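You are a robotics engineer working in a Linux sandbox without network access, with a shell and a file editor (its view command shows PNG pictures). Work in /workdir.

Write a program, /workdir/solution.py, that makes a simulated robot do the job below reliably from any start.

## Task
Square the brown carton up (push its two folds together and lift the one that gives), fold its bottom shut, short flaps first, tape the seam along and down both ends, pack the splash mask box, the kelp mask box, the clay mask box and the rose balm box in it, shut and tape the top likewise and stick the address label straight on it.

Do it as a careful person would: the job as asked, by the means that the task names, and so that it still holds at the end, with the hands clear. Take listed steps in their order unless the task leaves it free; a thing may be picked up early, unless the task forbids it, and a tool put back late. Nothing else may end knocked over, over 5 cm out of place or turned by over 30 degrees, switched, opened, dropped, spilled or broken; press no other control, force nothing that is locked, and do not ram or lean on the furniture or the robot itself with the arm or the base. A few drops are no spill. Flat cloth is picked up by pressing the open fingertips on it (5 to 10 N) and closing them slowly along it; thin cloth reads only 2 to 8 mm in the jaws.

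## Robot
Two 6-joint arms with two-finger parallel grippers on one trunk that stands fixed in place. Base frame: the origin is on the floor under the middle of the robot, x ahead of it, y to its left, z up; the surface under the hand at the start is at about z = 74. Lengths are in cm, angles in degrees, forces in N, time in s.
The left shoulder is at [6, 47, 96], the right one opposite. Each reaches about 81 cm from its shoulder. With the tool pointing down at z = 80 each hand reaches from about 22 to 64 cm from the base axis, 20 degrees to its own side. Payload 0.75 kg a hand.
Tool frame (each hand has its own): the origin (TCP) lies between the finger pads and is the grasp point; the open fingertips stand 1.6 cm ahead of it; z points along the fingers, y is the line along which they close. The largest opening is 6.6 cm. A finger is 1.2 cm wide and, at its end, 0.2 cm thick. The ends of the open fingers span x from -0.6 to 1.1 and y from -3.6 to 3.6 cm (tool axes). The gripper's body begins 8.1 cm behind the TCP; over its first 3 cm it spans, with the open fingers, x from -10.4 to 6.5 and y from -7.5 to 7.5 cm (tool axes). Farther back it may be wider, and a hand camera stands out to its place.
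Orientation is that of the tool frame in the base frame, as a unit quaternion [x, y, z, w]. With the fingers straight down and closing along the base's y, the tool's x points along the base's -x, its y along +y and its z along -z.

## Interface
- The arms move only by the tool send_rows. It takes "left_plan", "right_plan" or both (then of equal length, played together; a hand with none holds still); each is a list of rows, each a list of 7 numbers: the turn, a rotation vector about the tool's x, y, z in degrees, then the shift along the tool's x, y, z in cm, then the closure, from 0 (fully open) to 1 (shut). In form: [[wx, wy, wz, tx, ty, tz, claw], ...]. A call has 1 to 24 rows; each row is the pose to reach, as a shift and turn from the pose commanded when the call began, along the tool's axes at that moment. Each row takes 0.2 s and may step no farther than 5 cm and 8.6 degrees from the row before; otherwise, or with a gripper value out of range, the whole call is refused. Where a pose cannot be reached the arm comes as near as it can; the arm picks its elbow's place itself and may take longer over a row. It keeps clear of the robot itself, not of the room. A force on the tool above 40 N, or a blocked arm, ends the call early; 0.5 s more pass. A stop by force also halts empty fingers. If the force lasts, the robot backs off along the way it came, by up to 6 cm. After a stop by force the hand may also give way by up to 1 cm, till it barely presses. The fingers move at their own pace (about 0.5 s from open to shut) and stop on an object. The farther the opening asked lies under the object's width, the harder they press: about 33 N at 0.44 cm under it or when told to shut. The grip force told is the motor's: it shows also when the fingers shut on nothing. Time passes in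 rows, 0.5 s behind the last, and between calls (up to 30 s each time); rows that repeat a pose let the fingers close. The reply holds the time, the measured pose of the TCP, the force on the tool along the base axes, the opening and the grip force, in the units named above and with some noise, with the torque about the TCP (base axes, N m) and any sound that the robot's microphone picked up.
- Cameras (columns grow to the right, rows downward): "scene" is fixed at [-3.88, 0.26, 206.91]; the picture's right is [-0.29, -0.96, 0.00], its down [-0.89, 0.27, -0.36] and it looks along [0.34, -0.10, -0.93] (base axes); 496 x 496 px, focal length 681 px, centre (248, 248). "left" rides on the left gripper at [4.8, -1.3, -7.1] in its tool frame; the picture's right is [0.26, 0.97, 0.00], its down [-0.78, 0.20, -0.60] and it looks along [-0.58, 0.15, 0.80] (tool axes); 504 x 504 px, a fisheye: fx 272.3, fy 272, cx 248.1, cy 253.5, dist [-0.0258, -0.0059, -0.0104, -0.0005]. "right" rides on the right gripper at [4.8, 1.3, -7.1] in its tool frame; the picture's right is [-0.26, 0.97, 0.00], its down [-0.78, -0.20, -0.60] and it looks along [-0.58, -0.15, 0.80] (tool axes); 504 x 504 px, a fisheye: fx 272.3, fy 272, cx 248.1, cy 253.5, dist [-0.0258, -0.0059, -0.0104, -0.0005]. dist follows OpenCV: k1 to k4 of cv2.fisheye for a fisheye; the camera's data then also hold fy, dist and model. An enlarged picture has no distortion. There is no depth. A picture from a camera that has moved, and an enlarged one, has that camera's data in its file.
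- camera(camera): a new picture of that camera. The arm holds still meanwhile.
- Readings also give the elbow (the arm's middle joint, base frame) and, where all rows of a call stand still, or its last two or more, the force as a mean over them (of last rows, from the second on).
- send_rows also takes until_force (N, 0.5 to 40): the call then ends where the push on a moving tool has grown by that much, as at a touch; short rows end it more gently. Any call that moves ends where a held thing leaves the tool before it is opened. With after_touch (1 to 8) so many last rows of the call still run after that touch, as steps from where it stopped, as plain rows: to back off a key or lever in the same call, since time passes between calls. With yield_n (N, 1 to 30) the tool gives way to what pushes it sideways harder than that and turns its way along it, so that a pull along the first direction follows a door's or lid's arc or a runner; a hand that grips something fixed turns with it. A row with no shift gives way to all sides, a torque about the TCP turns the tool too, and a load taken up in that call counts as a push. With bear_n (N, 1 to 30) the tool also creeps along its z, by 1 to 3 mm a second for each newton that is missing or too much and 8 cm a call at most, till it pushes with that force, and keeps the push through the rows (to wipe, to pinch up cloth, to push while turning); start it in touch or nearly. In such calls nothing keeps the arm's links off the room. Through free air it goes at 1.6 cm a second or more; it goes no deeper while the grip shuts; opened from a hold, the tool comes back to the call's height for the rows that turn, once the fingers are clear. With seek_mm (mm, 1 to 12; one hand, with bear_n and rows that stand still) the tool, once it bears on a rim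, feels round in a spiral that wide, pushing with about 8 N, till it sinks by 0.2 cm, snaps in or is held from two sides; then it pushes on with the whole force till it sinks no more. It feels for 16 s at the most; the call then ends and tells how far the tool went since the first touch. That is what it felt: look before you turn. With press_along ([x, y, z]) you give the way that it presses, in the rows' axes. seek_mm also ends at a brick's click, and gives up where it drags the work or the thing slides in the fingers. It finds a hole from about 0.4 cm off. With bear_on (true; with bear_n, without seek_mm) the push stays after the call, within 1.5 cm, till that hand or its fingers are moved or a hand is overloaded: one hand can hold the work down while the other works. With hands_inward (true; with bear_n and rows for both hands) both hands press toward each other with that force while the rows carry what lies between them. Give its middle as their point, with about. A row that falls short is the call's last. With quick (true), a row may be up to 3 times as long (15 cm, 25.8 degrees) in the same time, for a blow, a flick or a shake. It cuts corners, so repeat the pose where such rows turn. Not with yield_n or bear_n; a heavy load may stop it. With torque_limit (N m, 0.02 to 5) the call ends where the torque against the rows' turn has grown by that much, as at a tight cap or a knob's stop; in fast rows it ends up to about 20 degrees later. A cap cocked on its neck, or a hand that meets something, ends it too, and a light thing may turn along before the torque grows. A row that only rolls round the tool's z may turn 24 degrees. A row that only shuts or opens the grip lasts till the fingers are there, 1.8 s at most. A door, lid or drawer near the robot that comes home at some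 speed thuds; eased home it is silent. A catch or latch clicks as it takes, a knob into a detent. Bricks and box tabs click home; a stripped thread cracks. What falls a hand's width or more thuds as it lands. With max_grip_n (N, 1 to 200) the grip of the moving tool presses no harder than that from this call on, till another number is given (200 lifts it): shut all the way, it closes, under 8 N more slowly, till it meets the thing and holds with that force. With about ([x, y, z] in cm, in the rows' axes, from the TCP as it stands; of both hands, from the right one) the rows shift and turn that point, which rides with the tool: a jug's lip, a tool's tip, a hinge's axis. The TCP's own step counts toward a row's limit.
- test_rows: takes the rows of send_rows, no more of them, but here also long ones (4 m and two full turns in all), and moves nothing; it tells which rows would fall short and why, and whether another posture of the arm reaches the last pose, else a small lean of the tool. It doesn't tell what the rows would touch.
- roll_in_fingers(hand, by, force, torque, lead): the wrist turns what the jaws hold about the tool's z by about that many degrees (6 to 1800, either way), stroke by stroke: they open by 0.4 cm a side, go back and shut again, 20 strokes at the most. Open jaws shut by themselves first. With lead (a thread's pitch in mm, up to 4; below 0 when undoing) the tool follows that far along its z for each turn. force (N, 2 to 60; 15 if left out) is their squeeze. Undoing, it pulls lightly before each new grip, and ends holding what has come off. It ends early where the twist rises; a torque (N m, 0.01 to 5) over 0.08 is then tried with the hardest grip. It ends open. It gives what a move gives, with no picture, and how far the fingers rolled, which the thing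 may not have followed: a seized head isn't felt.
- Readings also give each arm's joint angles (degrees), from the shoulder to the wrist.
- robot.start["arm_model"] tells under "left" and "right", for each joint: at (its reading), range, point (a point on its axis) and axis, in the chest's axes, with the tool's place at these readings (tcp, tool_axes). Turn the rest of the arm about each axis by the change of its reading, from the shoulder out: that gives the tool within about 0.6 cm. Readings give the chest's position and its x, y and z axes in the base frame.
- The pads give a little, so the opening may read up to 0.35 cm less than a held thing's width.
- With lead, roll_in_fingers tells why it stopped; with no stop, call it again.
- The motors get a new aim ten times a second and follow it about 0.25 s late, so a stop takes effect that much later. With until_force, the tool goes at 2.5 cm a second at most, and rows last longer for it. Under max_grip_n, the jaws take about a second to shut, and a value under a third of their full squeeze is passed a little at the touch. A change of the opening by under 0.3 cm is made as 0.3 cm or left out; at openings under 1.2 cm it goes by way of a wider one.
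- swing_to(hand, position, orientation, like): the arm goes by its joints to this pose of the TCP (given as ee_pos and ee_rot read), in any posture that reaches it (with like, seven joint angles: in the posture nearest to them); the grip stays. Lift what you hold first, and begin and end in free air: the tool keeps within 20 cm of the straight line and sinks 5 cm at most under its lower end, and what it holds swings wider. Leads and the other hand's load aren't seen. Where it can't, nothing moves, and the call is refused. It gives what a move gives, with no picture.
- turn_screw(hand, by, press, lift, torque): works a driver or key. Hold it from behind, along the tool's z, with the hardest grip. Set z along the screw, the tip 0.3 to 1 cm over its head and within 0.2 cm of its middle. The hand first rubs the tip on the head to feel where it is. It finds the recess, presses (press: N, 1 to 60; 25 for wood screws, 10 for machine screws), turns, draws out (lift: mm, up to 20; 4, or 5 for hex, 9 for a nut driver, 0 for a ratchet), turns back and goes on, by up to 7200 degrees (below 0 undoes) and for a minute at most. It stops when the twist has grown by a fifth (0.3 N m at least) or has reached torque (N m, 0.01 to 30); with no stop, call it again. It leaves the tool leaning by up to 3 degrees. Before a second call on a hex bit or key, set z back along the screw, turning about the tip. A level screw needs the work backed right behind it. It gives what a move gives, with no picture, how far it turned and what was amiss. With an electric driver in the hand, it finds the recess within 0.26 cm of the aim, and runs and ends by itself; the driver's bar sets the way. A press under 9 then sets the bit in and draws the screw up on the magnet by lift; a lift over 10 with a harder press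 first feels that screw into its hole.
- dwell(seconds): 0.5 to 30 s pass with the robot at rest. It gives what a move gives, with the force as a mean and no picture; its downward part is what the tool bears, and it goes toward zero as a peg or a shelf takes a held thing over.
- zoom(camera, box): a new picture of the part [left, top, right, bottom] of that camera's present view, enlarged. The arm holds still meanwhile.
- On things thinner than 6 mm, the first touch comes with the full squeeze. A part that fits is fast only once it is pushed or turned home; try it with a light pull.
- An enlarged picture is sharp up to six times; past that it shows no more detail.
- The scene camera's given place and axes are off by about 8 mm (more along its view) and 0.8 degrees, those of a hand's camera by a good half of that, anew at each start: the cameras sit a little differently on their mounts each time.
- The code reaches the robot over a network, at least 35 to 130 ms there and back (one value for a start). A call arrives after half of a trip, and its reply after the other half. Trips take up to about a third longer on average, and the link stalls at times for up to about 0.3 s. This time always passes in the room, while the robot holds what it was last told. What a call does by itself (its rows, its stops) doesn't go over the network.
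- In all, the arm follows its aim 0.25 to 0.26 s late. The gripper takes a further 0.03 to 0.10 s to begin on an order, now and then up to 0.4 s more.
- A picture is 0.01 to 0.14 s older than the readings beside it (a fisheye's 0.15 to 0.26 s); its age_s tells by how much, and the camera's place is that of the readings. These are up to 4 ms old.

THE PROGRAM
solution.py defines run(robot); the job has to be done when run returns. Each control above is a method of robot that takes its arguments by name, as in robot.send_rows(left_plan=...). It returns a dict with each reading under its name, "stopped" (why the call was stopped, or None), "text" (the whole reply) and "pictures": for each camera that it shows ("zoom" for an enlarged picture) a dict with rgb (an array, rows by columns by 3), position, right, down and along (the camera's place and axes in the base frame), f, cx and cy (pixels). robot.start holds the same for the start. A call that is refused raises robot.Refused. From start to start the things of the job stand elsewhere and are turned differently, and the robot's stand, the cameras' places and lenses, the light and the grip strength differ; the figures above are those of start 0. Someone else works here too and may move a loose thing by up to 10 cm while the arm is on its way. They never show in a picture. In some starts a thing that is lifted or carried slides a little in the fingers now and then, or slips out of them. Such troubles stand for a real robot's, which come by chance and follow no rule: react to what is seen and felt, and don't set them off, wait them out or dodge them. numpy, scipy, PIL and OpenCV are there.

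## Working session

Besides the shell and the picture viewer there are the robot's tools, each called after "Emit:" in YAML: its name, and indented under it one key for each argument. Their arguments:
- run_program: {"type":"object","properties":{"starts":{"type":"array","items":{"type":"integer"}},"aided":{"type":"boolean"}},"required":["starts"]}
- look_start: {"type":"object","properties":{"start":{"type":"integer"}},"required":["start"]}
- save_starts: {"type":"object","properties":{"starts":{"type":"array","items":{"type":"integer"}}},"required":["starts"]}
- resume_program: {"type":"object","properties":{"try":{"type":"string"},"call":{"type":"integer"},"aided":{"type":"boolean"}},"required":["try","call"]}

Start 0 reads:
t: 0.0
left_ee_pos: [28.15, 6.67, 106.46]
left_ee_rot: [0.001, 1.0, 0.011, -0.005]
left_contact_force: [-0.1, 0.3, 0.1]
left_torque: [-0.02, 0.01, 0.01]
left_width: 6.6
left_finger_force: 0.1
left_joint angles: [61.2, 22.3, 0.0, 58.2, 0.0, 100.9, 61.0]
left_elbow: [14.11, 32.2, 121.49]
right_ee_pos: [35.21, -22.51, 104.97]
right_ee_rot: [-0.001, 1.0, -0.006, -0.008]
right_contact_force: [-0.1, -0.8, -0.7]
right_torque: [-0.02, -0.01, -0.01]
right_width: 6.6
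right_finger_force: 0.1
right_joint angles: [40.0, 5.0, 0.0, 85.9, 0.0, 90.3, 39.8]
right_elbow: [12.51, -41.5, 125.4]
chest position: [-0.01, 0.02, 96.0]
chest axes: [[1.0, 0.0, 0.0], [0.0, 1.0, 0.0], [0.0, 0.0, 1.0]]
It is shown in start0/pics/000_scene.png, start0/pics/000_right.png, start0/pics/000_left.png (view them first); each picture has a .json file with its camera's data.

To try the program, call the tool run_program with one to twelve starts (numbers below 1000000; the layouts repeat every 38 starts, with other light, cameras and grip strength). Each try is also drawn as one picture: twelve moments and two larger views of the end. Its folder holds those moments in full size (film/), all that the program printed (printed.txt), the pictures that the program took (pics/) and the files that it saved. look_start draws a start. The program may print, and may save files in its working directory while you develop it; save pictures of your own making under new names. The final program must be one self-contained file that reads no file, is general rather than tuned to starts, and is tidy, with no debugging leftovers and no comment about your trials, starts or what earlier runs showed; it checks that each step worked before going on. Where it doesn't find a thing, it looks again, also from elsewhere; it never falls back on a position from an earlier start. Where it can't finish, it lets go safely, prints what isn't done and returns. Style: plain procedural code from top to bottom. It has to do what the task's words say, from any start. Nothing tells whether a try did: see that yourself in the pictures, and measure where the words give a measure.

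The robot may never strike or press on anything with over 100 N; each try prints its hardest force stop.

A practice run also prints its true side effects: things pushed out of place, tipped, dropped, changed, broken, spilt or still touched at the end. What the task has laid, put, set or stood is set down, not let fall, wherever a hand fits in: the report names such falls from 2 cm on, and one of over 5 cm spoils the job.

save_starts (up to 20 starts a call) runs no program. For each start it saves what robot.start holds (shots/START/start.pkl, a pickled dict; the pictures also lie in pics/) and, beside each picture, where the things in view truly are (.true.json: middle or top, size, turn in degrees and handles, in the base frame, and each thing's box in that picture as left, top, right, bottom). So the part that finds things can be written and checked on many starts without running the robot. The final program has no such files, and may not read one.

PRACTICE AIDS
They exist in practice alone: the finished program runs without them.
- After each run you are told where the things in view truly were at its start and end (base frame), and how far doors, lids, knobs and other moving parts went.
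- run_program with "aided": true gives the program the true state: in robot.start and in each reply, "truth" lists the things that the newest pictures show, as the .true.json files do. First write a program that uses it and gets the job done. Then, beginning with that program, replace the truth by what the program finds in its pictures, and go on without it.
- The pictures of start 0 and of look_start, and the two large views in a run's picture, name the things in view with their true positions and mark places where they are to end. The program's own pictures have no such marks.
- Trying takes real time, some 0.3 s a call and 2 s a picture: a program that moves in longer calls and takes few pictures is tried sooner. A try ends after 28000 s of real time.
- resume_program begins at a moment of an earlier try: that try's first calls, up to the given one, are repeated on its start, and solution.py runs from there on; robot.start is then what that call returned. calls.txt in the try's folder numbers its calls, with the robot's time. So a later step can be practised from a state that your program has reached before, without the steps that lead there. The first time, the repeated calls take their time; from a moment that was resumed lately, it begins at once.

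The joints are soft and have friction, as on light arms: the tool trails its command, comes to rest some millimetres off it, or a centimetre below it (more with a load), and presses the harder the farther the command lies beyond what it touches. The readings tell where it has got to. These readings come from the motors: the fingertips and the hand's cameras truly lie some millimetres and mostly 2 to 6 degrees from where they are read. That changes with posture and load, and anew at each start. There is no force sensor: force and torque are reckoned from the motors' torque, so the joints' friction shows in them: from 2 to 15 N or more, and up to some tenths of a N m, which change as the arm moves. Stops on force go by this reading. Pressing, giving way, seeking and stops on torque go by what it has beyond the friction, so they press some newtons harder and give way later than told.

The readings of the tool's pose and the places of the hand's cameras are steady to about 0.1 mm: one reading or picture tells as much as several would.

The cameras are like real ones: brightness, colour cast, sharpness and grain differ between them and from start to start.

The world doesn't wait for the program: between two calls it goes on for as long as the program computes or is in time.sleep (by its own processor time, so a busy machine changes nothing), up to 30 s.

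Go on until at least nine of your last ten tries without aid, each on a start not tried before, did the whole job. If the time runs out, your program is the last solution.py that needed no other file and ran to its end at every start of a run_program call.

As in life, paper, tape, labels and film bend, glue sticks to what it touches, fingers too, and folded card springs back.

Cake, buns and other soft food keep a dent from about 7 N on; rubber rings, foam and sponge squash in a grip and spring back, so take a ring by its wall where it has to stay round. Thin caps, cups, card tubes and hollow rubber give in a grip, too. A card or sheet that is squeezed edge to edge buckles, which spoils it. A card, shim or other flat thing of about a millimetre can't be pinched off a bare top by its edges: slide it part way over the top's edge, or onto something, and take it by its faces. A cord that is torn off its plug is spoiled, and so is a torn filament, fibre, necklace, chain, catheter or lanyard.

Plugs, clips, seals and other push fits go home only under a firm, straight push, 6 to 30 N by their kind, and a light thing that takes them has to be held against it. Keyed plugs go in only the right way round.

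```bash
cd /workdir && ls -laR . | head -60 && cat start0/pics/*.json && nproc && free -g
```

```text
.:
total 16
drwxr-xr-x  4 agent agent 4096 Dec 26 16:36 .
drwxr-xr-x 22 root  root  4096 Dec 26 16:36 ..
drwxr-xr-x  2 agent agent 4096 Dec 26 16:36 pics
drwxr-xr-x  3 agent agent 4096 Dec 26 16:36 start0

./pics:
total 8
drwxr-xr-x 2 agent agent 4096 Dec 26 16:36 .
drwxr-xr-x 4 agent agent 4096 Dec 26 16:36 ..

./start0:
total 12
drwxr-xr-x 3 agent agent 4096 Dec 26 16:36 .
drwxr-xr-x 4 agent agent 4096 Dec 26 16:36 ..
drwxr-xr-x 2 agent agent 4096 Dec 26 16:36 pics

./start0/pics:
total 1072
drwxr-xr-x 2 agent agent   4096 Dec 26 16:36 .
drwxr-xr-x 3 agent agent   4096 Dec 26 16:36 ..
-rw-r--r-- 1 agent agent    274 Jan  1  1970 000_left.json
-rw-r--r-- 1 agent agent 342466 Jan  1  1970 000_left.png
-rw-r--r-- 1 agent agent    276 Jan  1  1970 000_right.json
-rw-r--r-- 1 agent agent 359388 Jan  1  1970 000_right.png
-rw-r--r-- 1 agent agent    194 Jan  1  1970 000_scene.json
-rw-r--r-- 1 agent agent 370659 Jan  1  1970 000_scene.png
{"position": [23.46, 5.36, 113.53], "right": [-0.2529, 0.9672, 0.0233], "down": [0.7834, 0.1907, 0.5915], "along": [0.5677, 0.1679, -0.8059], "f": 272.3, "cx": 248.1, "cy": 253.5, "fy": 272.0, "dist": [-0.0258, -0.0059, -0.0104, -0.0005], "model": "fisheye", "age_s": 0.213}{"position": [30.5, -21.12, 112.1], "right": [0.2537, 0.9672, -0.0162], "down": [0.7856, -0.1961, 0.5869], "along": [0.5644, -0.1616, -0.8095], "f": 272.3, "cx": 248.1, "cy": 253.5, "fy": 272.0, "dist": [-0.0258, -0.0059, -0.0104, -0.0005], "model": "fisheye", "age_s": 0.224}{"position": [-3.88, 0.26, 206.91], "right": [-0.2866, -0.9581, 0.0], "down": [-0.8945, 0.2676, -0.358], "along": [0.343, -0.1026, -0.9337], "f": 681.4, "cx": 248.0, "cy": 248.0, "age_s": 0.115}2
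               total        used        free      shared  buff/cache   available
Mem:               3           0           3           0           0           3
Swap:              0           0           0
```

View /workdir/start0/pics/000_scene.png

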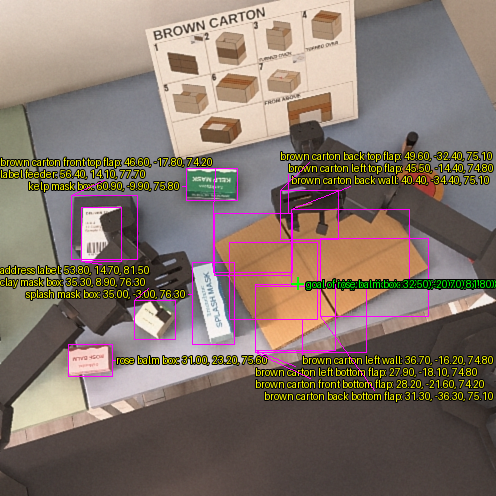

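View /workdir/start0/pics/000_right.png

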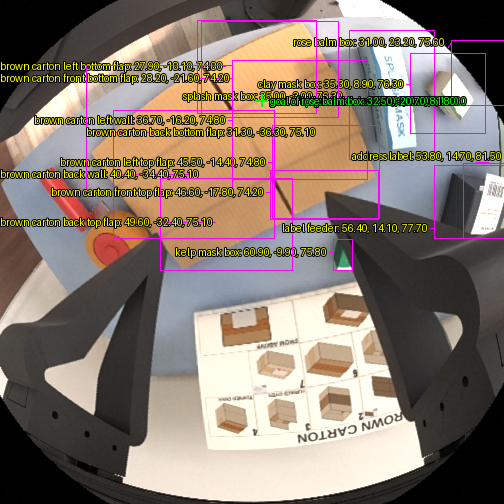

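View /workdir/start0/pics/000_left.png

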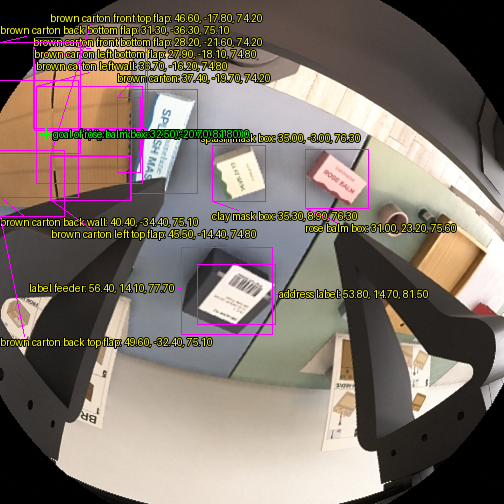

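Emit:
save_starts:
  starts: [0,1,2,3,4,5,6,7,8,9,10,11,12,13,14,15,16,17,18,19]

```text
shots/0: start.pkl, pics/000_scene.true.json, pics/000_right.true.json, pics/000_left.true.json
shots/1: start.pkl, pics/000_scene.true.json, pics/000_right.true.json, pics/000_left.true.json
shots/2: start.pkl, pics/000_scene.true.json, pics/000_right.true.json, pics/000_left.true.json
shots/3: start.pkl, pics/000_scene.true.json, pics/000_right.true.json, pics/000_left.true.json
shots/4: start.pkl, pics/000_scene.true.json, pics/000_right.true.json, pics/000_left.true.json
shots/5: start.pkl, pics/000_scene.true.json, pics/000_right.true.json, pics/000_left.true.json
shots/6: start.pkl, pics/000_scene.true.json, pics/000_right.true.json, pics/000_left.true.json
shots/7: start.pkl, pics/000_scene.true.json, pics/000_right.true.json, pics/000_left.true.json
shots/8: start.pkl, pics/000_scene.true.json, pics/000_right.true.json, pics/000_left.true.json
shots/9: start.pkl, pics/000_scene.true.json, pics/000_right.true.json, pics/000_left.true.json
shots/10: start.pkl, pics/000_scene.true.json, pics/000_right.true.json, pics/000_left.true.json
shots/11: start.pkl, pics/000_scene.true.json, pics/000_right.true.json, pics/000_left.true.json
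shots/12: start.pkl, pics/000_scene.true.json, pics/000_right.true.json, pics/000_left.true.json
shots/13: start.pkl, pics/000_scene.true.json, pics/000_right.true.json, pics/000_left.true.json
shots/14: start.pkl, pics/000_scene.true.json, pics/000_right.true.json, pics/000_left.true.json
shots/15: start.pkl, pics/000_scene.true.json, pics/000_right.true.json, pics/000_left.true.json
shots/16: start.pkl, pics/000_scene.true.json, pics/000_right.true.json, pics/000_left.true.json
shots/17: start.pkl, pics/000_scene.true.json, pics/000_right.true.json, pics/000_left.true.json
shots/18: start.pkl, pics/000_scene.true.json, pics/000_right.true.json, pics/000_left.true.json
shots/19: start.pkl, pics/000_scene.true.json, pics/000_right.true.json, pics/000_left.true.json
```

Emit:
look_start:
  start: 1

```text
t: 0.0
left_ee_pos: [36.36, 20.71, 101.77]
left_ee_rot: [0.001, 1.0, 0.007, -0.008]
left_contact_force: [0.2, -0.6, 0.1]
left_torque: [-0.04, 0.02, 0.02]
left_width: 6.61
left_finger_force: 0.1
left_joint angles: [40.9, 9.3, 0.0, 86.2, 0.0, 85.7, 40.7]
left_elbow: [14.09, 40.0, 124.6]
right_ee_pos: [34.19, -8.49, 102.57]
right_ee_rot: [-0.003, 1.0, -0.009, -0.007]
right_contact_force: [0.3, 0.2, 0.9]
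right_torque: [-0.03, 0.01, 0.0]
right_width: 6.61
right_finger_force: 0.0
right_joint angles: [53.7, 25.4, 0.0, 60.8, 0.1, 95.2, 53.4]
right_elbow: [16.81, -32.3, 120.49]
chest position: [-0.01, 0.01, 96.0]
chest axes: [[1.0, 0.0, 0.0], [0.0, 1.0, 0.0], [0.0, 0.0, 1.0]]
pictures: runs/002_start1/pics/000_scene.png, runs/002_start1/pics/000_right.png, runs/002_start1/pics/000_left.png
```

```bash
cd /workdir && ls -R shots/0 runs && python3 -c "
import json
d=json.load(open('shots/0/pics/000_scene.true.json'))
for t in (d if isinstance(d,list) else d.items()): print(t)
import pickle
s=pickle.load(open('shots/0/start.pkl','rb'))
for k,v in s.items():
    if k!='pictures': print(k,v)
    else:
        for c,p in v.items(): print(c,{a:(b.shape if a=='rgb' else b) for a,b in p.items()})
"; python3 -V; pip list 2>/dev/null
```

```text
runs:
002_start1

runs/002_start1:
pics

runs/002_start1/pics:
000_left.json
000_left.png
000_right.json
000_right.png
000_scene.json
000_scene.png

shots/0:
pics
start.pkl

shots/0/pics:
000_left.json
000_left.png
000_left.true.json
000_right.json
000_right.png
000_right.true.json
000_scene.json
000_scene.png
000_scene.true.json
('time_s', 0.0)
('things', [{'name': 'brown carton', 'centre': [37.4, -19.7, 74.2], 'size': [22.0, 11.1, 0.4], 'yaw': -78.0, 'tilt': 0, 'foot_top_z': [74.0, 74.3]}, {'name': 'splash mask box', 'centre': [35.0, -3.0, 76.3], 'size': [15.0, 4.7, 4.7], 'yaw': -2.0, 'tilt': 0, 'foot_top_z': [74.0, 78.7], 'box': [192, 262, 234, 344]}, {'name': 'brown carton inside', 'top': [32.5, -20.7, 81.8], 'size': [20.8, 13.8], 'yaw': -78.0}, {'name': 'kelp mask box', 'centre': [60.9, -9.9, 75.8], 'size': [10.5, 5.5, 3.6], 'yaw': 71.0, 'tilt': 0, 'foot_top_z': [74.0, 77.6], 'box': [186, 168, 237, 200]}, {'name': 'clay mask box', 'centre':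 [35.3, 8.9, 76.3], 'size': [5.6, 5.6, 4.6], 'yaw': 40.0, 'tilt': 0, 'foot_top_z': [74.0, 78.6], 'box': [134, 300, 175, 339]}, {'name': 'rose balm box', 'centre': [31.0, 23.2, 75.6], 'size': [7.8, 4.8, 3.2], 'yaw': 79.0, 'tilt': 0, 'foot_top_z': [74.0, 77.2], 'box': [68, 344, 112, 376]}, {'name': 'address label', 'centre': [53.8, 14.7, 81.5], 'size': [7.6, 11.4, 0.0], 'yaw': -104.0, 'tilt': 0, 'foot_top_z': [81.4, 81.6], 'box': [81, 207, 121, 261]}, {'name': 'brown carton left wall', 'centre': [36.7, -16.2, 74.8], 'moves': 'turns', 'axis': [-0.98, -0.2, 0.0], 'pivot': [38.2, -23.6, 74.9], 'now': 2.0, 'shut_open': [90.0, 0.0], 'box': [229, 242, 317, 319]}, {'name': 'brown carton left bottom flap', 'centre': [27.9, -18.1, 74.8], 'handles': [[25.4, -21.0, 74.9]], 'moves': 'turns', 'axis': [0.2, -0.98, 0.03], 'pivot': [31.6, -17.3, 74.8], 'now': 0.0, 'shut_open': [90.0, 0.0], 'box': [255, 284, 335, 350]}, {'name': 'brown carton front bottom flap', 'centre': [28.2, -21.6, 74.2], 'handles': [[24.6, -18.7, 74.2]], 'moves': 'turns', 'axis': [-0.2, 0.98, 0.0], 'pivot': [31.9, -20.8, 74.2], 'now': 0.0, 'shut_open': [90.0, 0.0], 'box': [255, 286, 366, 352]}, {'name': 'brown carton back wall', 'centre': [40.4, -34.4, 75.1], 'moves': 'turns', 'axis': [-0.98, -0.2, 0.0], 'pivot': [42.7, -45.1, 74.9], 'now': 178.0, 'shut_open': [90.0, 0.0], 'box': [291, 209, 409, 286]}, {'name': 'brown carton left top flap', 'centre': [45.5, -14.4, 74.8], 'handles': [[48.4, -13.8, 74.8]], 'moves': 'turns', 'axis': [-0.2, 0.98, -0.03], 'pivot': [41.7, -15.2, 74.8], 'now': 0.0, 'shut_open': [90.0, 0.0], 'box': [214, 213, 291, 275]}, {'name': 'brown carton back bottom flap', 'centre': [31.3, -36.3, 75.1], 'handles': [[29.1, -40.4, 75.1]], 'moves': 'turns', 'axis': [0.2, -0.98, 0.0], 'pivot': [35.0, -35.5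, 75.1], 'now': 0.0, 'shut_open': [90.0, 0.0], 'box': [320, 238, 428, 316]}, {'name': 'brown carton front top flap', 'centre': [46.6, -17.8, 74.2], 'handles': [[49.5, -17.2, 74.2]], 'moves': 'turns', 'axis': [0.2, -0.98, 0.0], 'pivot': [42.8, -18.5, 74.2], 'now': 0.0, 'shut_open': [90.0, 0.0], 'box': [213, 213, 292, 272]}, {'name': 'brown carton back top flap', 'centre': [49.6, -32.4, 75.1], 'handles': [[52.5, -31.8, 75.1]], 'moves': 'turns', 'axis': [-0.2, 0.98, 0.0], 'pivot': [45.9, -33.2, 75.1], 'now': 0.0, 'shut_open': [90.0, 0.0], 'box': [280, 190, 338, 239]}, {'name': 'label feeder', 'centre': [56.4, 14.1, 77.7], 'size': [12.0, 11.8, 7.5], 'yaw': -104.0, 'tilt': 0, 'foot_top_z': [74.0, 81.5], 'box': [71, 195, 137, 259]}])
stopped None
text t: 0.0
left_ee_pos: [28.15, 6.67, 106.46]
left_ee_rot: [0.001, 1.0, 0.011, -0.005]
left_contact_force: [-0.1, 0.3, 0.1]
left_torque: [-0.02, 0.01, 0.01]
left_width: 6.6
left_finger_force: 0.1
left_joint angles: [61.2, 22.3, 0.0, 58.2, 0.0, 100.9, 61.0]
left_elbow: [14.11, 32.2, 121.49]
right_ee_pos: [35.21, -22.51, 104.97]
right_ee_rot: [-0.001, 1.0, -0.006, -0.008]
right_contact_force: [-0.1, -0.8, -0.7]
right_torque: [-0.02, -0.01, -0.01]
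right_width: 6.6
right_finger_force: 0.1
right_joint angles: [40.0, 5.0, 0.0, 85.9, 0.0, 90.3, 39.8]
right_elbow: [12.51, -41.5, 125.4]
chest position: [-0.01, 0.02, 96.0]
chest axes: [[1.0, 0.0, 0.0], [0.0, 1.0, 0.0], [0.0, 0.0, 1.0]]
t 0.0
left_ee_pos [28.15, 6.67, 106.46]
left_ee_rot [0.001, 1.0, 0.011, -0.005]
left_contact_force [-0.1, 0.3, 0.1]
left_torque [-0.02, 0.01, 0.01]
left_width 6.6
left_finger_force 0.1
left_joint angles [61.2, 22.3, 0.0, 58.2, 0.0, 100.9, 61.0]
left_elbow [14.11, 32.2, 121.49]
right_ee_pos [35.21, -22.51, 104.97]
right_ee_rot [-0.001, 1.0, -0.006, -0.008]
right_contact_force [-0.1, -0.8, -0.7]
right_torque [-0.02, -0.01, -0.01]
right_width 6.6
right_finger_force 0.1
right_joint angles [40.0, 5.0, 0.0, 85.9, 0.0, 90.3, 39.8]
right_elbow [12.51, -41.5, 125.4]
chest position [-0.01, 0.02, 96.0]
chest axes [[1.0, 0.0, 0.0], [0.0, 1.0, 0.0], [0.0, 0.0, 1.0]]
scene {'position': array([ -3.88,   0.26, 206.91]), 'right': array([-0.2866, -0.9581,  0.    ]), 'down': array([-0.8945,  0.2676, -0.358 ]), 'along': array([ 0.343 , -0.1026, -0.9337]), 'f': 681.4, 'cx': 248.0, 'cy': 248.0, 'age_s': 0.115, 'rgb': (496, 496, 3)}
right {'position': array([ 30.5 , -21.12, 112.1 ]), 'right': array([ 0.2537,  0.9672, -0.0162]), 'down': array([ 0.7856, -0.1961,  0.5869]), 'along': array([ 0.5644, -0.1616, -0.8095]), 'f': 272.3, 'cx': 248.1, 'cy': 253.5, 'fy': 272.0, 'dist': array([-0.0258, -0.0059, -0.0104, -0.0005]), 'model': 'fisheye', 'age_s': 0.224, 'rgb': (504, 504, 3)}
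left {'position': array([ 23.46,   5.36, 113.53]), 'right': array([-0.2529,  0.9672,  0.0233]), 'down': array([0.7834, 0.1907, 0.5915]), 'along': array([ 0.5677,  0.1679, -0.8059]), 'f': 272.3, 'cx': 248.1, 'cy': 253.5, 'fy': 272.0, 'dist': array([-0.0258, -0.0059, -0.0104, -0.0005]), 'model': 'fisheye', 'age_s': 0.213, 'rgb': (504, 504, 3)}
arm_model {'left': {'at': [61.19, 22.33, 0.0, 58.18, 0.03, 100.86, 61.0], 'range': [[-175.0, 175.0], [-104.0, 70.0], [0.0, 0.0], [2.0, 178.0], [-175.0, 175.0], [-105.0, 126.0], [-175.0, 175.0]], 'point': [[6.0, 47.0, -4.81], [6.0, 47.0, 0.0], [6.0, 47.0, 0.0], [14.15, 32.19, 25.49], [23.65, 14.9, 28.78], [28.4, 6.26, 30.43], [28.28, 6.48, 19.96]], 'axis': [[0.0, 0.0, -1.0], [0.8762, 0.4819, 0.0], [0.0, 0.0, 0.0], [0.8762, 0.4819, 0.0], [-0.4753, 0.8643, -0.1648], [0.8763, 0.4818, -0.0005], [0.012, -0.0208, 0.9997]], 'slides': [False, False, False, False, False, False, False], 'tcp': [28.17, 6.67, 10.46], 'tool_axes': [[-0.9999, 0.0026, 0.0112], [0.0028, 0.9998, 0.0208], [-0.0112, 0.0208, -0.9997]]}, 'right': {'at': [39.97, 4.96, 0.0, 85.9, 0.01, 90.31, 39.77], 'range': [[-175.0, 175.0], [-104.0, 70.0], [0.0, 0.0], [2.0, 178.0], [-175.0, 175.0], [-105.0, 126.0], [-175.0, 175.0]], 'point': [[6.0, -47.0, -4.8], [6.0, -47.0, 0.0], [6.0, -47.0, 0.0], [12.53, -41.52, 29.37], [27.86, -28.68, 29.08], [35.52, -22.26, 28.93], [35.36, -22.39, 18.45]], 'axis': [[0.0, 0.0, 1.0], [-0.6424, 0.7664, 0.0], [0.0, 0.0, 0.0], [-0.6424, 0.7664, 0.0], [0.7663, 0.6423, -0.0149], [-0.6424, 0.7664, 0.0001], [-0.0156, -0.013, -0.9998]], 'slides': [False, False, False, False, False, False, False], 'tcp': [35.22, -22.51, 8.96], 'tool_axes': [[-0.9999, -0.0026, 0.0149], [-0.0028, 0.9999, -0.0129], [-0.0148, -0.013, -0.9998]]}}
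Python 3.13.15
```

View /workdir/runs/002_start1/pics/000_scene.png

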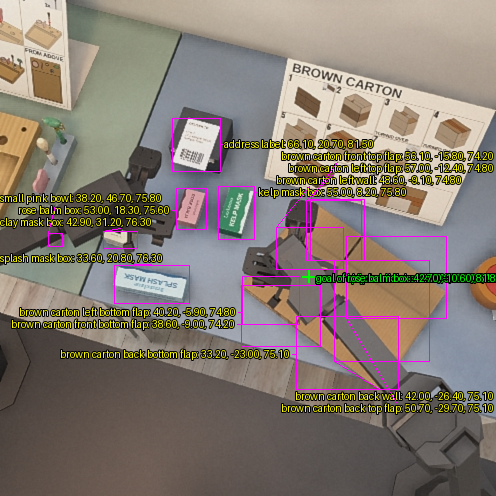

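Emit:
save_starts:
  starts: [20,21,22,23,24,25,26,27,28,29,30,31,32,33,34,35,36,37]

```text
shots/20: start.pkl, pics/000_scene.true.json, pics/000_right.true.json, pics/000_left.true.json
shots/21: start.pkl, pics/000_scene.true.json, pics/000_right.true.json, pics/000_left.true.json
shots/22: start.pkl, pics/000_scene.true.json, pics/000_right.true.json, pics/000_left.true.json
shots/23: start.pkl, pics/000_scene.true.json, pics/000_right.true.json, pics/000_left.true.json
shots/24: start.pkl, pics/000_scene.true.json, pics/000_right.true.json, pics/000_left.true.json
shots/25: start.pkl, pics/000_scene.true.json, pics/000_right.true.json, pics/000_left.true.json
shots/26: start.pkl, pics/000_scene.true.json, pics/000_right.true.json, pics/000_left.true.json
shots/27: start.pkl, pics/000_scene.true.json, pics/000_right.true.json, pics/000_left.true.json
shots/28: start.pkl, pics/000_scene.true.json, pics/000_right.true.json, pics/000_left.true.json
shots/29: start.pkl, pics/000_scene.true.json, pics/000_right.true.json, pics/000_left.true.json
shots/30: start.pkl, pics/000_scene.true.json, pics/000_right.true.json, pics/000_left.true.json
shots/31: start.pkl, pics/000_scene.true.json, pics/000_right.true.json, pics/000_left.true.json
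shots/32: start.pkl, pics/000_scene.true.json, pics/000_right.true.json, pics/000_left.true.json
shots/33: start.pkl, pics/000_scene.true.json, pics/000_right.true.json, pics/000_left.true.json
shots/34: start.pkl, pics/000_scene.true.json, pics/000_right.true.json, pics/000_left.true.json
shots/35: start.pkl, pics/000_scene.true.json, pics/000_right.true.json, pics/000_left.true.json
shots/36: start.pkl, pics/000_scene.true.json, pics/000_right.true.json, pics/000_left.true.json
shots/37: start.pkl, pics/000_scene.true.json, pics/000_right.true.json, pics/000_left.true.json
```

```bash
cd /workdir && mkdir -p dev view && cat > dev/mont0.py <<'E'
import pickle,json,numpy as np
from PIL import Image,ImageDraw
for part in range(5):
    W=Image.new('RGB',(496*3,496*3))
    for i in range(9):
        s=part*9+i
        if s>37:break
        im=Image.fromarray(pickle.load(open(f'shots/{s}/start.pkl','rb'))['pictures']['scene']['rgb'])
        ImageDraw.Draw(im).text((5,5),str(s),fill=(255,0,0))
        W.paste(im,((i%3)*496,(i//3)*496))
    W.save(f'view/m{part}.png')
for s in range(38):
    T={}
    for c in ('scene','left','right'):
        for t in json.load(open(f'shots/{s}/pics/000_{c}.true.json'))['things']: T[t['name']]=t
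    o=[]
    for n,t in T.items():
        if 'flap' in n or 'wall' in n or 'inside' in n: continue
        o.append(f"{n.replace(' mask box','').replace('brown ','')}:{t.get('centre')}y{t.get('yaw')}")
    print(s,' '.join(o))
E
python3 dev/mont0.py
```

```text
0 carton:[37.4, -19.7, 74.2]y-78.0 splash:[35.0, -3.0, 76.3]y-2.0 kelp:[60.9, -9.9, 75.8]y71.0 clay:[35.3, 8.9, 76.3]y40.0 rose balm box:[31.0, 23.2, 75.6]y79.0 address label:[53.8, 14.7, 81.5]y-104.0 label feeder:[56.4, 14.1, 77.7]y-104.0
1 carton:[47.4, -12.4, 74.2]y-111.0 splash:[33.6, 20.8, 76.3]y95.0 kelp:[55.0, 8.2, 75.8]y1.0 clay:[42.9, 31.2, 76.3]y88.0 rose balm box:[53.0, 18.3, 75.6]y-179.0 address label:[66.1, 20.7, 81.5]y-90.0 small pink bowl:[38.2, 46.7, 75.8]y-90.0
2 carton:[41.2, -8.3, 74.2]y-90.0 splash:[35.7, 9.8, 76.3]y0.0 kelp:[54.0, 9.1, 75.8]y-61.0 clay:[43.7, 31.9, 76.3]y-104.0 rose balm box:[31.2, 24.7, 75.6]y108.0 address label:[52.7, 22.8, 81.5]y-90.0 label feeder:[55.3, 22.7, 77.7]y-90.0
3 carton:[41.1, -11.6, 74.2]y-101.0 splash:[33.8, 8.7, 76.3]y11.0 kelp:[62.7, 6.4, 75.8]y107.0 clay:[34.8, 29.1, 76.3]y-79.0 rose balm box:[32.0, 18.6, 75.6]y73.0 address label:[48.6, 27.0, 81.5]y-90.0 label feeder:[51.2, 27.0, 77.7]y-90.0
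4 carton:[46.2, -23.3, 74.2]y-90.0 splash:[35.3, -5.7, 76.3]y-160.0 kelp:[62.7, -6.1, 75.8]y-36.0 clay:[49.1, 17.6, 76.3]y155.0 rose balm box:[38.1, 5.3, 75.6]y-17.0 address label:[57.7, 7.8, 81.5]y-90.0 label feeder:[60.3, 7.7, 77.7]y-90.0
5 carton:[46.5, -20.0, 74.2]y-88.0 splash:[38.5, 3.5, 76.3]y-17.0 kelp:[54.0, 4.0, 75.8]y-171.0 clay:[42.2, 18.9, 76.3]y178.0 rose balm box:[28.9, 16.4, 75.6]y43.0 address label:[54.4, 15.8, 81.5]y-88.0 label feeder:[57.0, 15.9, 77.7]y-88.0 small pink bowl:[33.2, 36.7, 75.8]y-90.0
6 splash:[36.6, -7.2, 76.3]y5.0 kelp:[57.2, -4.6, 75.8]y-158.0 clay:[45.6, 10.6, 76.3]y-65.0 rose balm box:[31.8, 4.8, 75.6]y-165.0 address label:[55.2, 11.3, 81.5]y-89.0 bamboo tray:[42.7, 55.2, 75.5]y-90.0 white clay brush:[49.5, 36.7, 81.0]y-90.0
7 carton:[44.7, -7.8, 74.2]y-78.0 splash:[45.7, 16.7, 76.3]y-41.0 kelp:[65.8, 13.5, 75.8]y175.0 clay:[45.9, 31.6, 76.3]y-174.0 rose balm box:[31.9, 25.9, 75.6]y-23.0 address label:[59.8, 25.5, 81.5]y-72.0 label feeder:[62.3, 26.3, 77.7]y-72.0 small pink bowl:[38.2, 51.7, 75.8]y-90.0
8 carton:[47.6, -16.4, 74.2]y-70.0 splash:[41.0, 2.1, 76.3]y-3.0 kelp:[59.4, 3.0, 75.8]y167.0 clay:[42.9, 11.8, 76.3]y-59.0 rose balm box:[33.3, 13.2, 75.6]y109.0 address label:[62.6, 16.0, 81.5]y-98.0 label feeder:[65.2, 15.6, 77.7]y-98.0
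9 carton:[45.2, -33.2, 74.2]y-79.0 splash:[36.7, -11.5, 76.3]y-5.0 kelp:[58.1, -8.1, 75.8]y170.0 clay:[42.9, 2.9, 76.3]y-45.0 rose balm box:[32.9, 10.0, 75.6]y-100.0 address label:[54.6, 7.0, 81.5]y-96.0 small pink bowl:[38.2, 26.7, 75.8]y-90.0 label feeder:[57.2, 6.7, 77.7]y-96.0
10 carton:[51.9, -24.6, 74.2]y-72.0 splash:[40.2, -7.2, 76.3]y6.0 kelp:[60.5, -3.5, 75.8]y-63.0 clay:[45.7, 3.0, 76.3]y173.0 rose balm box:[43.7, 11.9, 75.6]y-98.0 address label:[56.0, 11.1, 81.5]y-80.0 label feeder:[58.6, 11.5, 77.7]y-80.0 small pink bowl:[38.2, 31.7, 75.8]y-90.0
11 carton:[41.3, -9.1, 74.2]y-103.0 splash:[35.7, 9.8, 76.3]y0.0 kelp:[50.6, 9.8, 75.8]y-16.0 clay:[32.1, 18.9, 76.3]y63.0 rose balm box:[38.4, 28.0, 75.6]y7.0 address label:[50.5, 22.5, 81.5]y-80.0 label feeder:[53.0, 23.0, 77.7]y-80.0
12 splash:[43.1, 3.4, 76.3]y-2.0 kelp:[60.5, 5.1, 75.8]y178.0 clay:[57.4, 21.7, 76.3]y19.0 rose balm box:[47.7, 12.7, 75.6]y165.0 address label:[66.9, 16.2, 81.5]y-83.0
13 carton:[40.9, -7.4, 74.2]y-69.0 splash:[46.3, 12.3, 76.3]y5.0 kelp:[62.3, 18.1, 75.8]y-155.0 clay:[45.4, 27.3, 76.3]y112.0 rose balm box:[35.5, 22.3, 75.6]y-65.0 address label:[57.1, 31.0, 81.5]y-79.0 label feeder:[59.7, 31.5, 77.7]y-79.0
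14 carton:[44.9, -5.8, 74.2]y-74.0 splash:[33.4, 18.7, 76.3]y80.0 kelp:[64.1, 15.7, 75.8]y-100.0 clay:[47.7, 14.9, 76.3]y52.0 rose balm box:[35.1, 34.4, 75.6]y129.0 address label:[49.6, 29.3, 81.5]y-99.0 label feeder:[52.2, 28.9, 77.7]y-99.0
15 carton:[39.7, -10.3, 74.2]y-53.0 splash:[39.8, 15.8, 76.3]y-112.0 kelp:[62.0, 7.5, 75.8]y92.0 clay:[38.3, 29.4, 76.3]y-22.0 rose balm box:[30.3, 18.4, 75.6]y-94.0 address label:[54.0, 25.3, 81.5]y-85.0 label feeder:[56.5, 25.5, 77.7]y-85.0
16 carton:[39.7, -21.3, 74.2]y-94.0 splash:[37.7, -0.7, 76.3]y2.0 kelp:[59.0, -10.1, 75.8]y-84.0 clay:[37.1, 7.1, 76.3]y164.0 rose balm box:[41.9, 17.9, 75.6]y-97.0 address label:[55.7, 16.1, 81.5]y-80.0 red tape gun:[45.6, -57.2, 76.9]y17.0 label feeder:[58.3, 16.5, 77.7]y-80.0
17 carton:[41.2, -8.3, 74.2]y-90.0 splash:[35.7, 9.8, 76.3]y0.0 kelp:[58.6, 9.8, 75.8]y-82.0 clay:[42.7, 16.5, 76.3]y-96.0 rose balm box:[41.0, 25.3, 75.6]y-36.0 address label:[52.7, 22.8, 81.5]y-90.0 label feeder:[55.3, 22.7, 77.7]y-90.0
18 carton:[40.1, -18.0, 74.2]y-100.0 splash:[45.4, -1.0, 76.3]y-10.0 kelp:[59.5, -3.3, 75.8]y-114.0 clay:[46.2, 9.9, 76.3]y40.0 rose balm box:[30.5, 14.3, 75.6]y-66.0 address label:[57.6, 13.0, 81.5]y-79.0 label feeder:[60.1, 13.5, 77.7]y-79.0 small pink bowl:[33.2, 36.7, 75.8]y-90.0
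19 carton:[34.6, -9.3, 74.2]y-66.0 splash:[33.9, 9.0, 76.3]y12.0 kelp:[63.2, 16.5, 75.8]y-105.0 clay:[31.2, 17.9, 76.3]y22.0 rose balm box:[34.2, 29.3, 75.6]y-23.0 address label:[48.0, 25.5, 81.5]y-96.0 label feeder:[50.6, 25.2, 77.7]y-96.0 white clay brush:[49.5, 51.7, 81.0]y-90.0 pink massage stone:[43.2, 51.8, 78.5]y-90.0 small pink bowl:[33.2, 46.7, 75.8]y-90.0 jade face roller:[55.1, 51.8, 80.8]y-90.0 drying stand:[48.7, 51.7, 75.5]y-90.0
20 carton:[54.2, -19.6, 74.2]y-81.0 splash:[34.8, 6.1, 76.3]y108.0 kelp:[51.7, 7.5, 75.8]y-4.0 clay:[45.9, 19.2, 76.3]y-11.0 rose balm box:[32.6, 21.9, 75.6]y-93.0 address label:[59.3, 20.0, 81.5]y-81.0 bamboo tray:[47.7, 65.2, 75.5]y-90.0 kelp oil vial:[34.7, 49.2, 76.8]y-90.0 pink massage stone:[48.2, 46.8, 78.5]y-90.0
21 splash:[51.5, -0.8, 76.3]y157.0 kelp:[53.0, 17.3, 75.8]y62.0 clay:[40.4, 19.2, 76.3]y176.0 rose balm box:[37.8, 8.5, 75.6]y62.0 address label:[62.7, 12.8, 81.5]y-90.0 small pink bowl:[43.2, 36.7, 75.8]y-90.0 label feeder:[65.3, 12.7, 77.7]y-90.0
22 splash:[40.7, -0.2, 76.3]y0.0 kelp:[57.7, -0.2, 75.8]y0.0 clay:[44.3, 8.6, 76.3]y-63.0 rose balm box:[34.2, 19.0, 75.6]y-24.0 address label:[57.7, 12.8, 81.5]y-90.0 small pink bowl:[38.2, 36.7, 75.8]y-90.0 label feeder:[60.3, 12.7, 77.7]y-90.0
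23 carton:[44.6, -10.0, 74.2]y-74.0 splash:[38.5, 11.1, 76.3]y171.0 kelp:[58.2, 8.7, 75.8]y-11.0 clay:[47.6, 22.2, 76.3]y-22.0 rose balm box:[35.9, 26.1, 75.6]y24.0 address label:[63.8, 22.4, 81.5]y-101.0 small pink bowl:[38.2, 46.7, 75.8]y-90.0
24 carton:[46.2, -3.3, 74.2]y-90.0 splash:[47.6, 17.2, 76.3]y78.0 kelp:[65.0, 14.0, 75.8]y129.0 clay:[46.6, 33.3, 76.3]y-170.0 rose balm box:[32.3, 23.3, 75.6]y86.0 address label:[57.7, 27.8, 81.5]y-90.0 label feeder:[60.3, 27.7, 77.7]y-90.0 small pink bowl:[38.2, 51.7, 75.8]y-90.0
25 carton:[44.8, -13.9, 74.2]y-83.0 splash:[42.1, 2.4, 76.3]y2.0 kelp:[61.0, 7.6, 75.8]y177.0 clay:[43.2, 18.0, 76.3]y-38.0 rose balm box:[33.5, 17.2, 75.6]y9.0 address label:[63.5, 18.6, 81.5]y-88.0 bamboo tray:[47.7, 65.2, 75.5]y-90.0
26 carton:[39.5, -14.1, 74.2]y-88.0 splash:[39.4, 5.3, 76.3]y-27.0 kelp:[58.7, 3.8, 75.8]y-127.0 clay:[31.0, 17.6, 76.3]y-63.0 rose balm box:[40.8, 20.6, 75.6]y76.0 address label:[55.1, 19.1, 81.5]y-93.0 label feeder:[57.7, 18.9, 77.7]y-93.0
27 splash:[39.2, 10.4, 76.3]y-11.0 kelp:[63.8, 8.7, 75.8]y-75.0 clay:[46.5, 29.5, 76.3]y-1.0 rose balm box:[52.9, 15.7, 75.6]y-172.0 address label:[63.0, 23.0, 81.5]y-93.0 small pink bowl:[38.2, 46.7, 75.8]y-90.0 label feeder:[65.6, 22.9, 77.7]y-93.0
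28 carton:[43.8, -16.1, 74.2]y-103.0 splash:[38.8, 26.4, 76.3]y170.0 kelp:[56.6, 6.5, 75.8]y-168.0 clay:[41.1, 13.8, 76.3]y165.0 rose balm box:[41.3, 2.9, 75.6]y-127.0 address label:[53.1, 20.0, 81.5]y-91.0 label feeder:[55.7, 19.9, 77.7]y-91.0
29 splash:[37.1, -10.2, 76.3]y-17.0 kelp:[68.8, -21.6, 75.8]y58.0 clay:[38.2, 0.5, 76.3]y113.0 rose balm box:[50.6, 5.5, 75.6]y125.0 address label:[61.1, 3.8, 81.5]y-103.0 bamboo tray:[47.7, 50.2, 75.5]y-90.0 kelp oil vial:[34.7, 34.2, 76.8]y-90.0 pink massage stone:[48.2, 31.8, 78.5]y-90.0 white clay brush:[54.5, 31.7, 81.0]y-90.0
30 carton:[34.8, -17.3, 74.2]y-91.0 splash:[34.3, 2.7, 76.3]y146.0 kelp:[61.4, -6.2, 75.8]y21.0 clay:[48.8, 0.6, 76.3]y-8.0 rose balm box:[38.4, 15.8, 75.6]y167.0 address label:[55.7, 13.4, 81.5]y-102.0 label feeder:[58.2, 12.9, 77.7]y-102.0
31 carton:[41.7, -9.8, 74.2]y-85.0 splash:[36.8, 8.0, 76.3]y172.0 kelp:[55.1, 10.5, 75.8]y-154.0 clay:[34.4, 17.0, 76.3]y6.0 rose balm box:[30.6, 27.4, 75.6]y119.0 address label:[52.3, 26.0, 81.5]y-81.0 label feeder:[54.9, 26.4, 77.7]y-81.0
32 carton:[41.7, -12.3, 74.2]y-76.0 splash:[42.2, 14.4, 76.3]y-87.0 kelp:[53.9, 9.1, 75.8]y7.0 clay:[42.2, 28.1, 76.3]y89.0 rose balm box:[30.6, 18.2, 75.6]y-123.0 address label:[54.9, 24.1, 81.5]y-68.0 label feeder:[57.3, 25.0, 77.7]y-68.0
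33 carton:[44.0, -7.3, 74.2]y-86.0 splash:[50.3, 15.5, 76.3]y-161.0 kelp:[64.4, 13.4, 75.8]y-83.0 clay:[41.5, 32.4, 76.3]y180.0 rose balm box:[33.0, 33.5, 75.6]y-70.0 address label:[57.1, 31.6, 81.5]y-95.0 label feeder:[59.7, 31.4, 77.7]y-95.0
34 splash:[34.9, -2.0, 76.3]y11.0 kelp:[50.4, -0.1, 75.8]y28.0 clay:[36.8, 9.8, 76.3]y12.0 rose balm box:[37.1, 19.0, 75.6]y-151.0 address label:[50.9, 15.3, 81.5]y-93.0 label feeder:[53.5, 15.1, 77.7]y-93.0 small pink bowl:[33.2, 36.7, 75.8]y-90.0
35 carton:[43.2, -21.4, 74.2]y-85.0 splash:[37.9, 4.5, 76.3]y163.0 kelp:[55.5, -3.2, 75.8]y-8.0 clay:[44.7, 18.1, 76.3]y-7.0 rose balm box:[34.4, 16.7, 75.6]y132.0 address label:[56.5, 12.3, 81.5]y-83.0 carton leaflet:[75.1, -23.2, 87.3]y-85.0
36 splash:[38.5, -7.4, 76.3]y166.0 kelp:[45.1, 17.4, 75.8]y-108.0 clay:[45.5, 2.0, 76.3]y40.0 rose balm box:[33.8, 15.5, 75.6]y-60.0 address label:[57.7, 7.8, 81.5]y-90.0 small pink bowl:[38.2, 31.7, 75.8]y-90.0 label feeder:[60.3, 7.7, 77.7]y-90.0 pink massage stone:[48.2, 36.8, 78.5]y-90.0 kelp oil vial:[34.7, 39.2, 76.8]y-90.0 white clay brush:[54.5, 36.7, 81.0]y-90.0
37 carton:[52.2, -25.2, 74.2]y-76.0 splash:[44.4, -3.8, 76.3]y-16.0 kelp:[59.9, -7.4, 75.8]y-3.0 clay:[44.4, 8.8, 76.3]y-50.0 rose balm box:[45.8, 17.8, 75.6]y-4.0 address label:[57.5, 9.6, 81.5]y-101.0 label feeder:[60.0, 9.1, 77.7]y-101.0 small pink bowl:[43.2, 31.7, 75.8]y-90.0
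```

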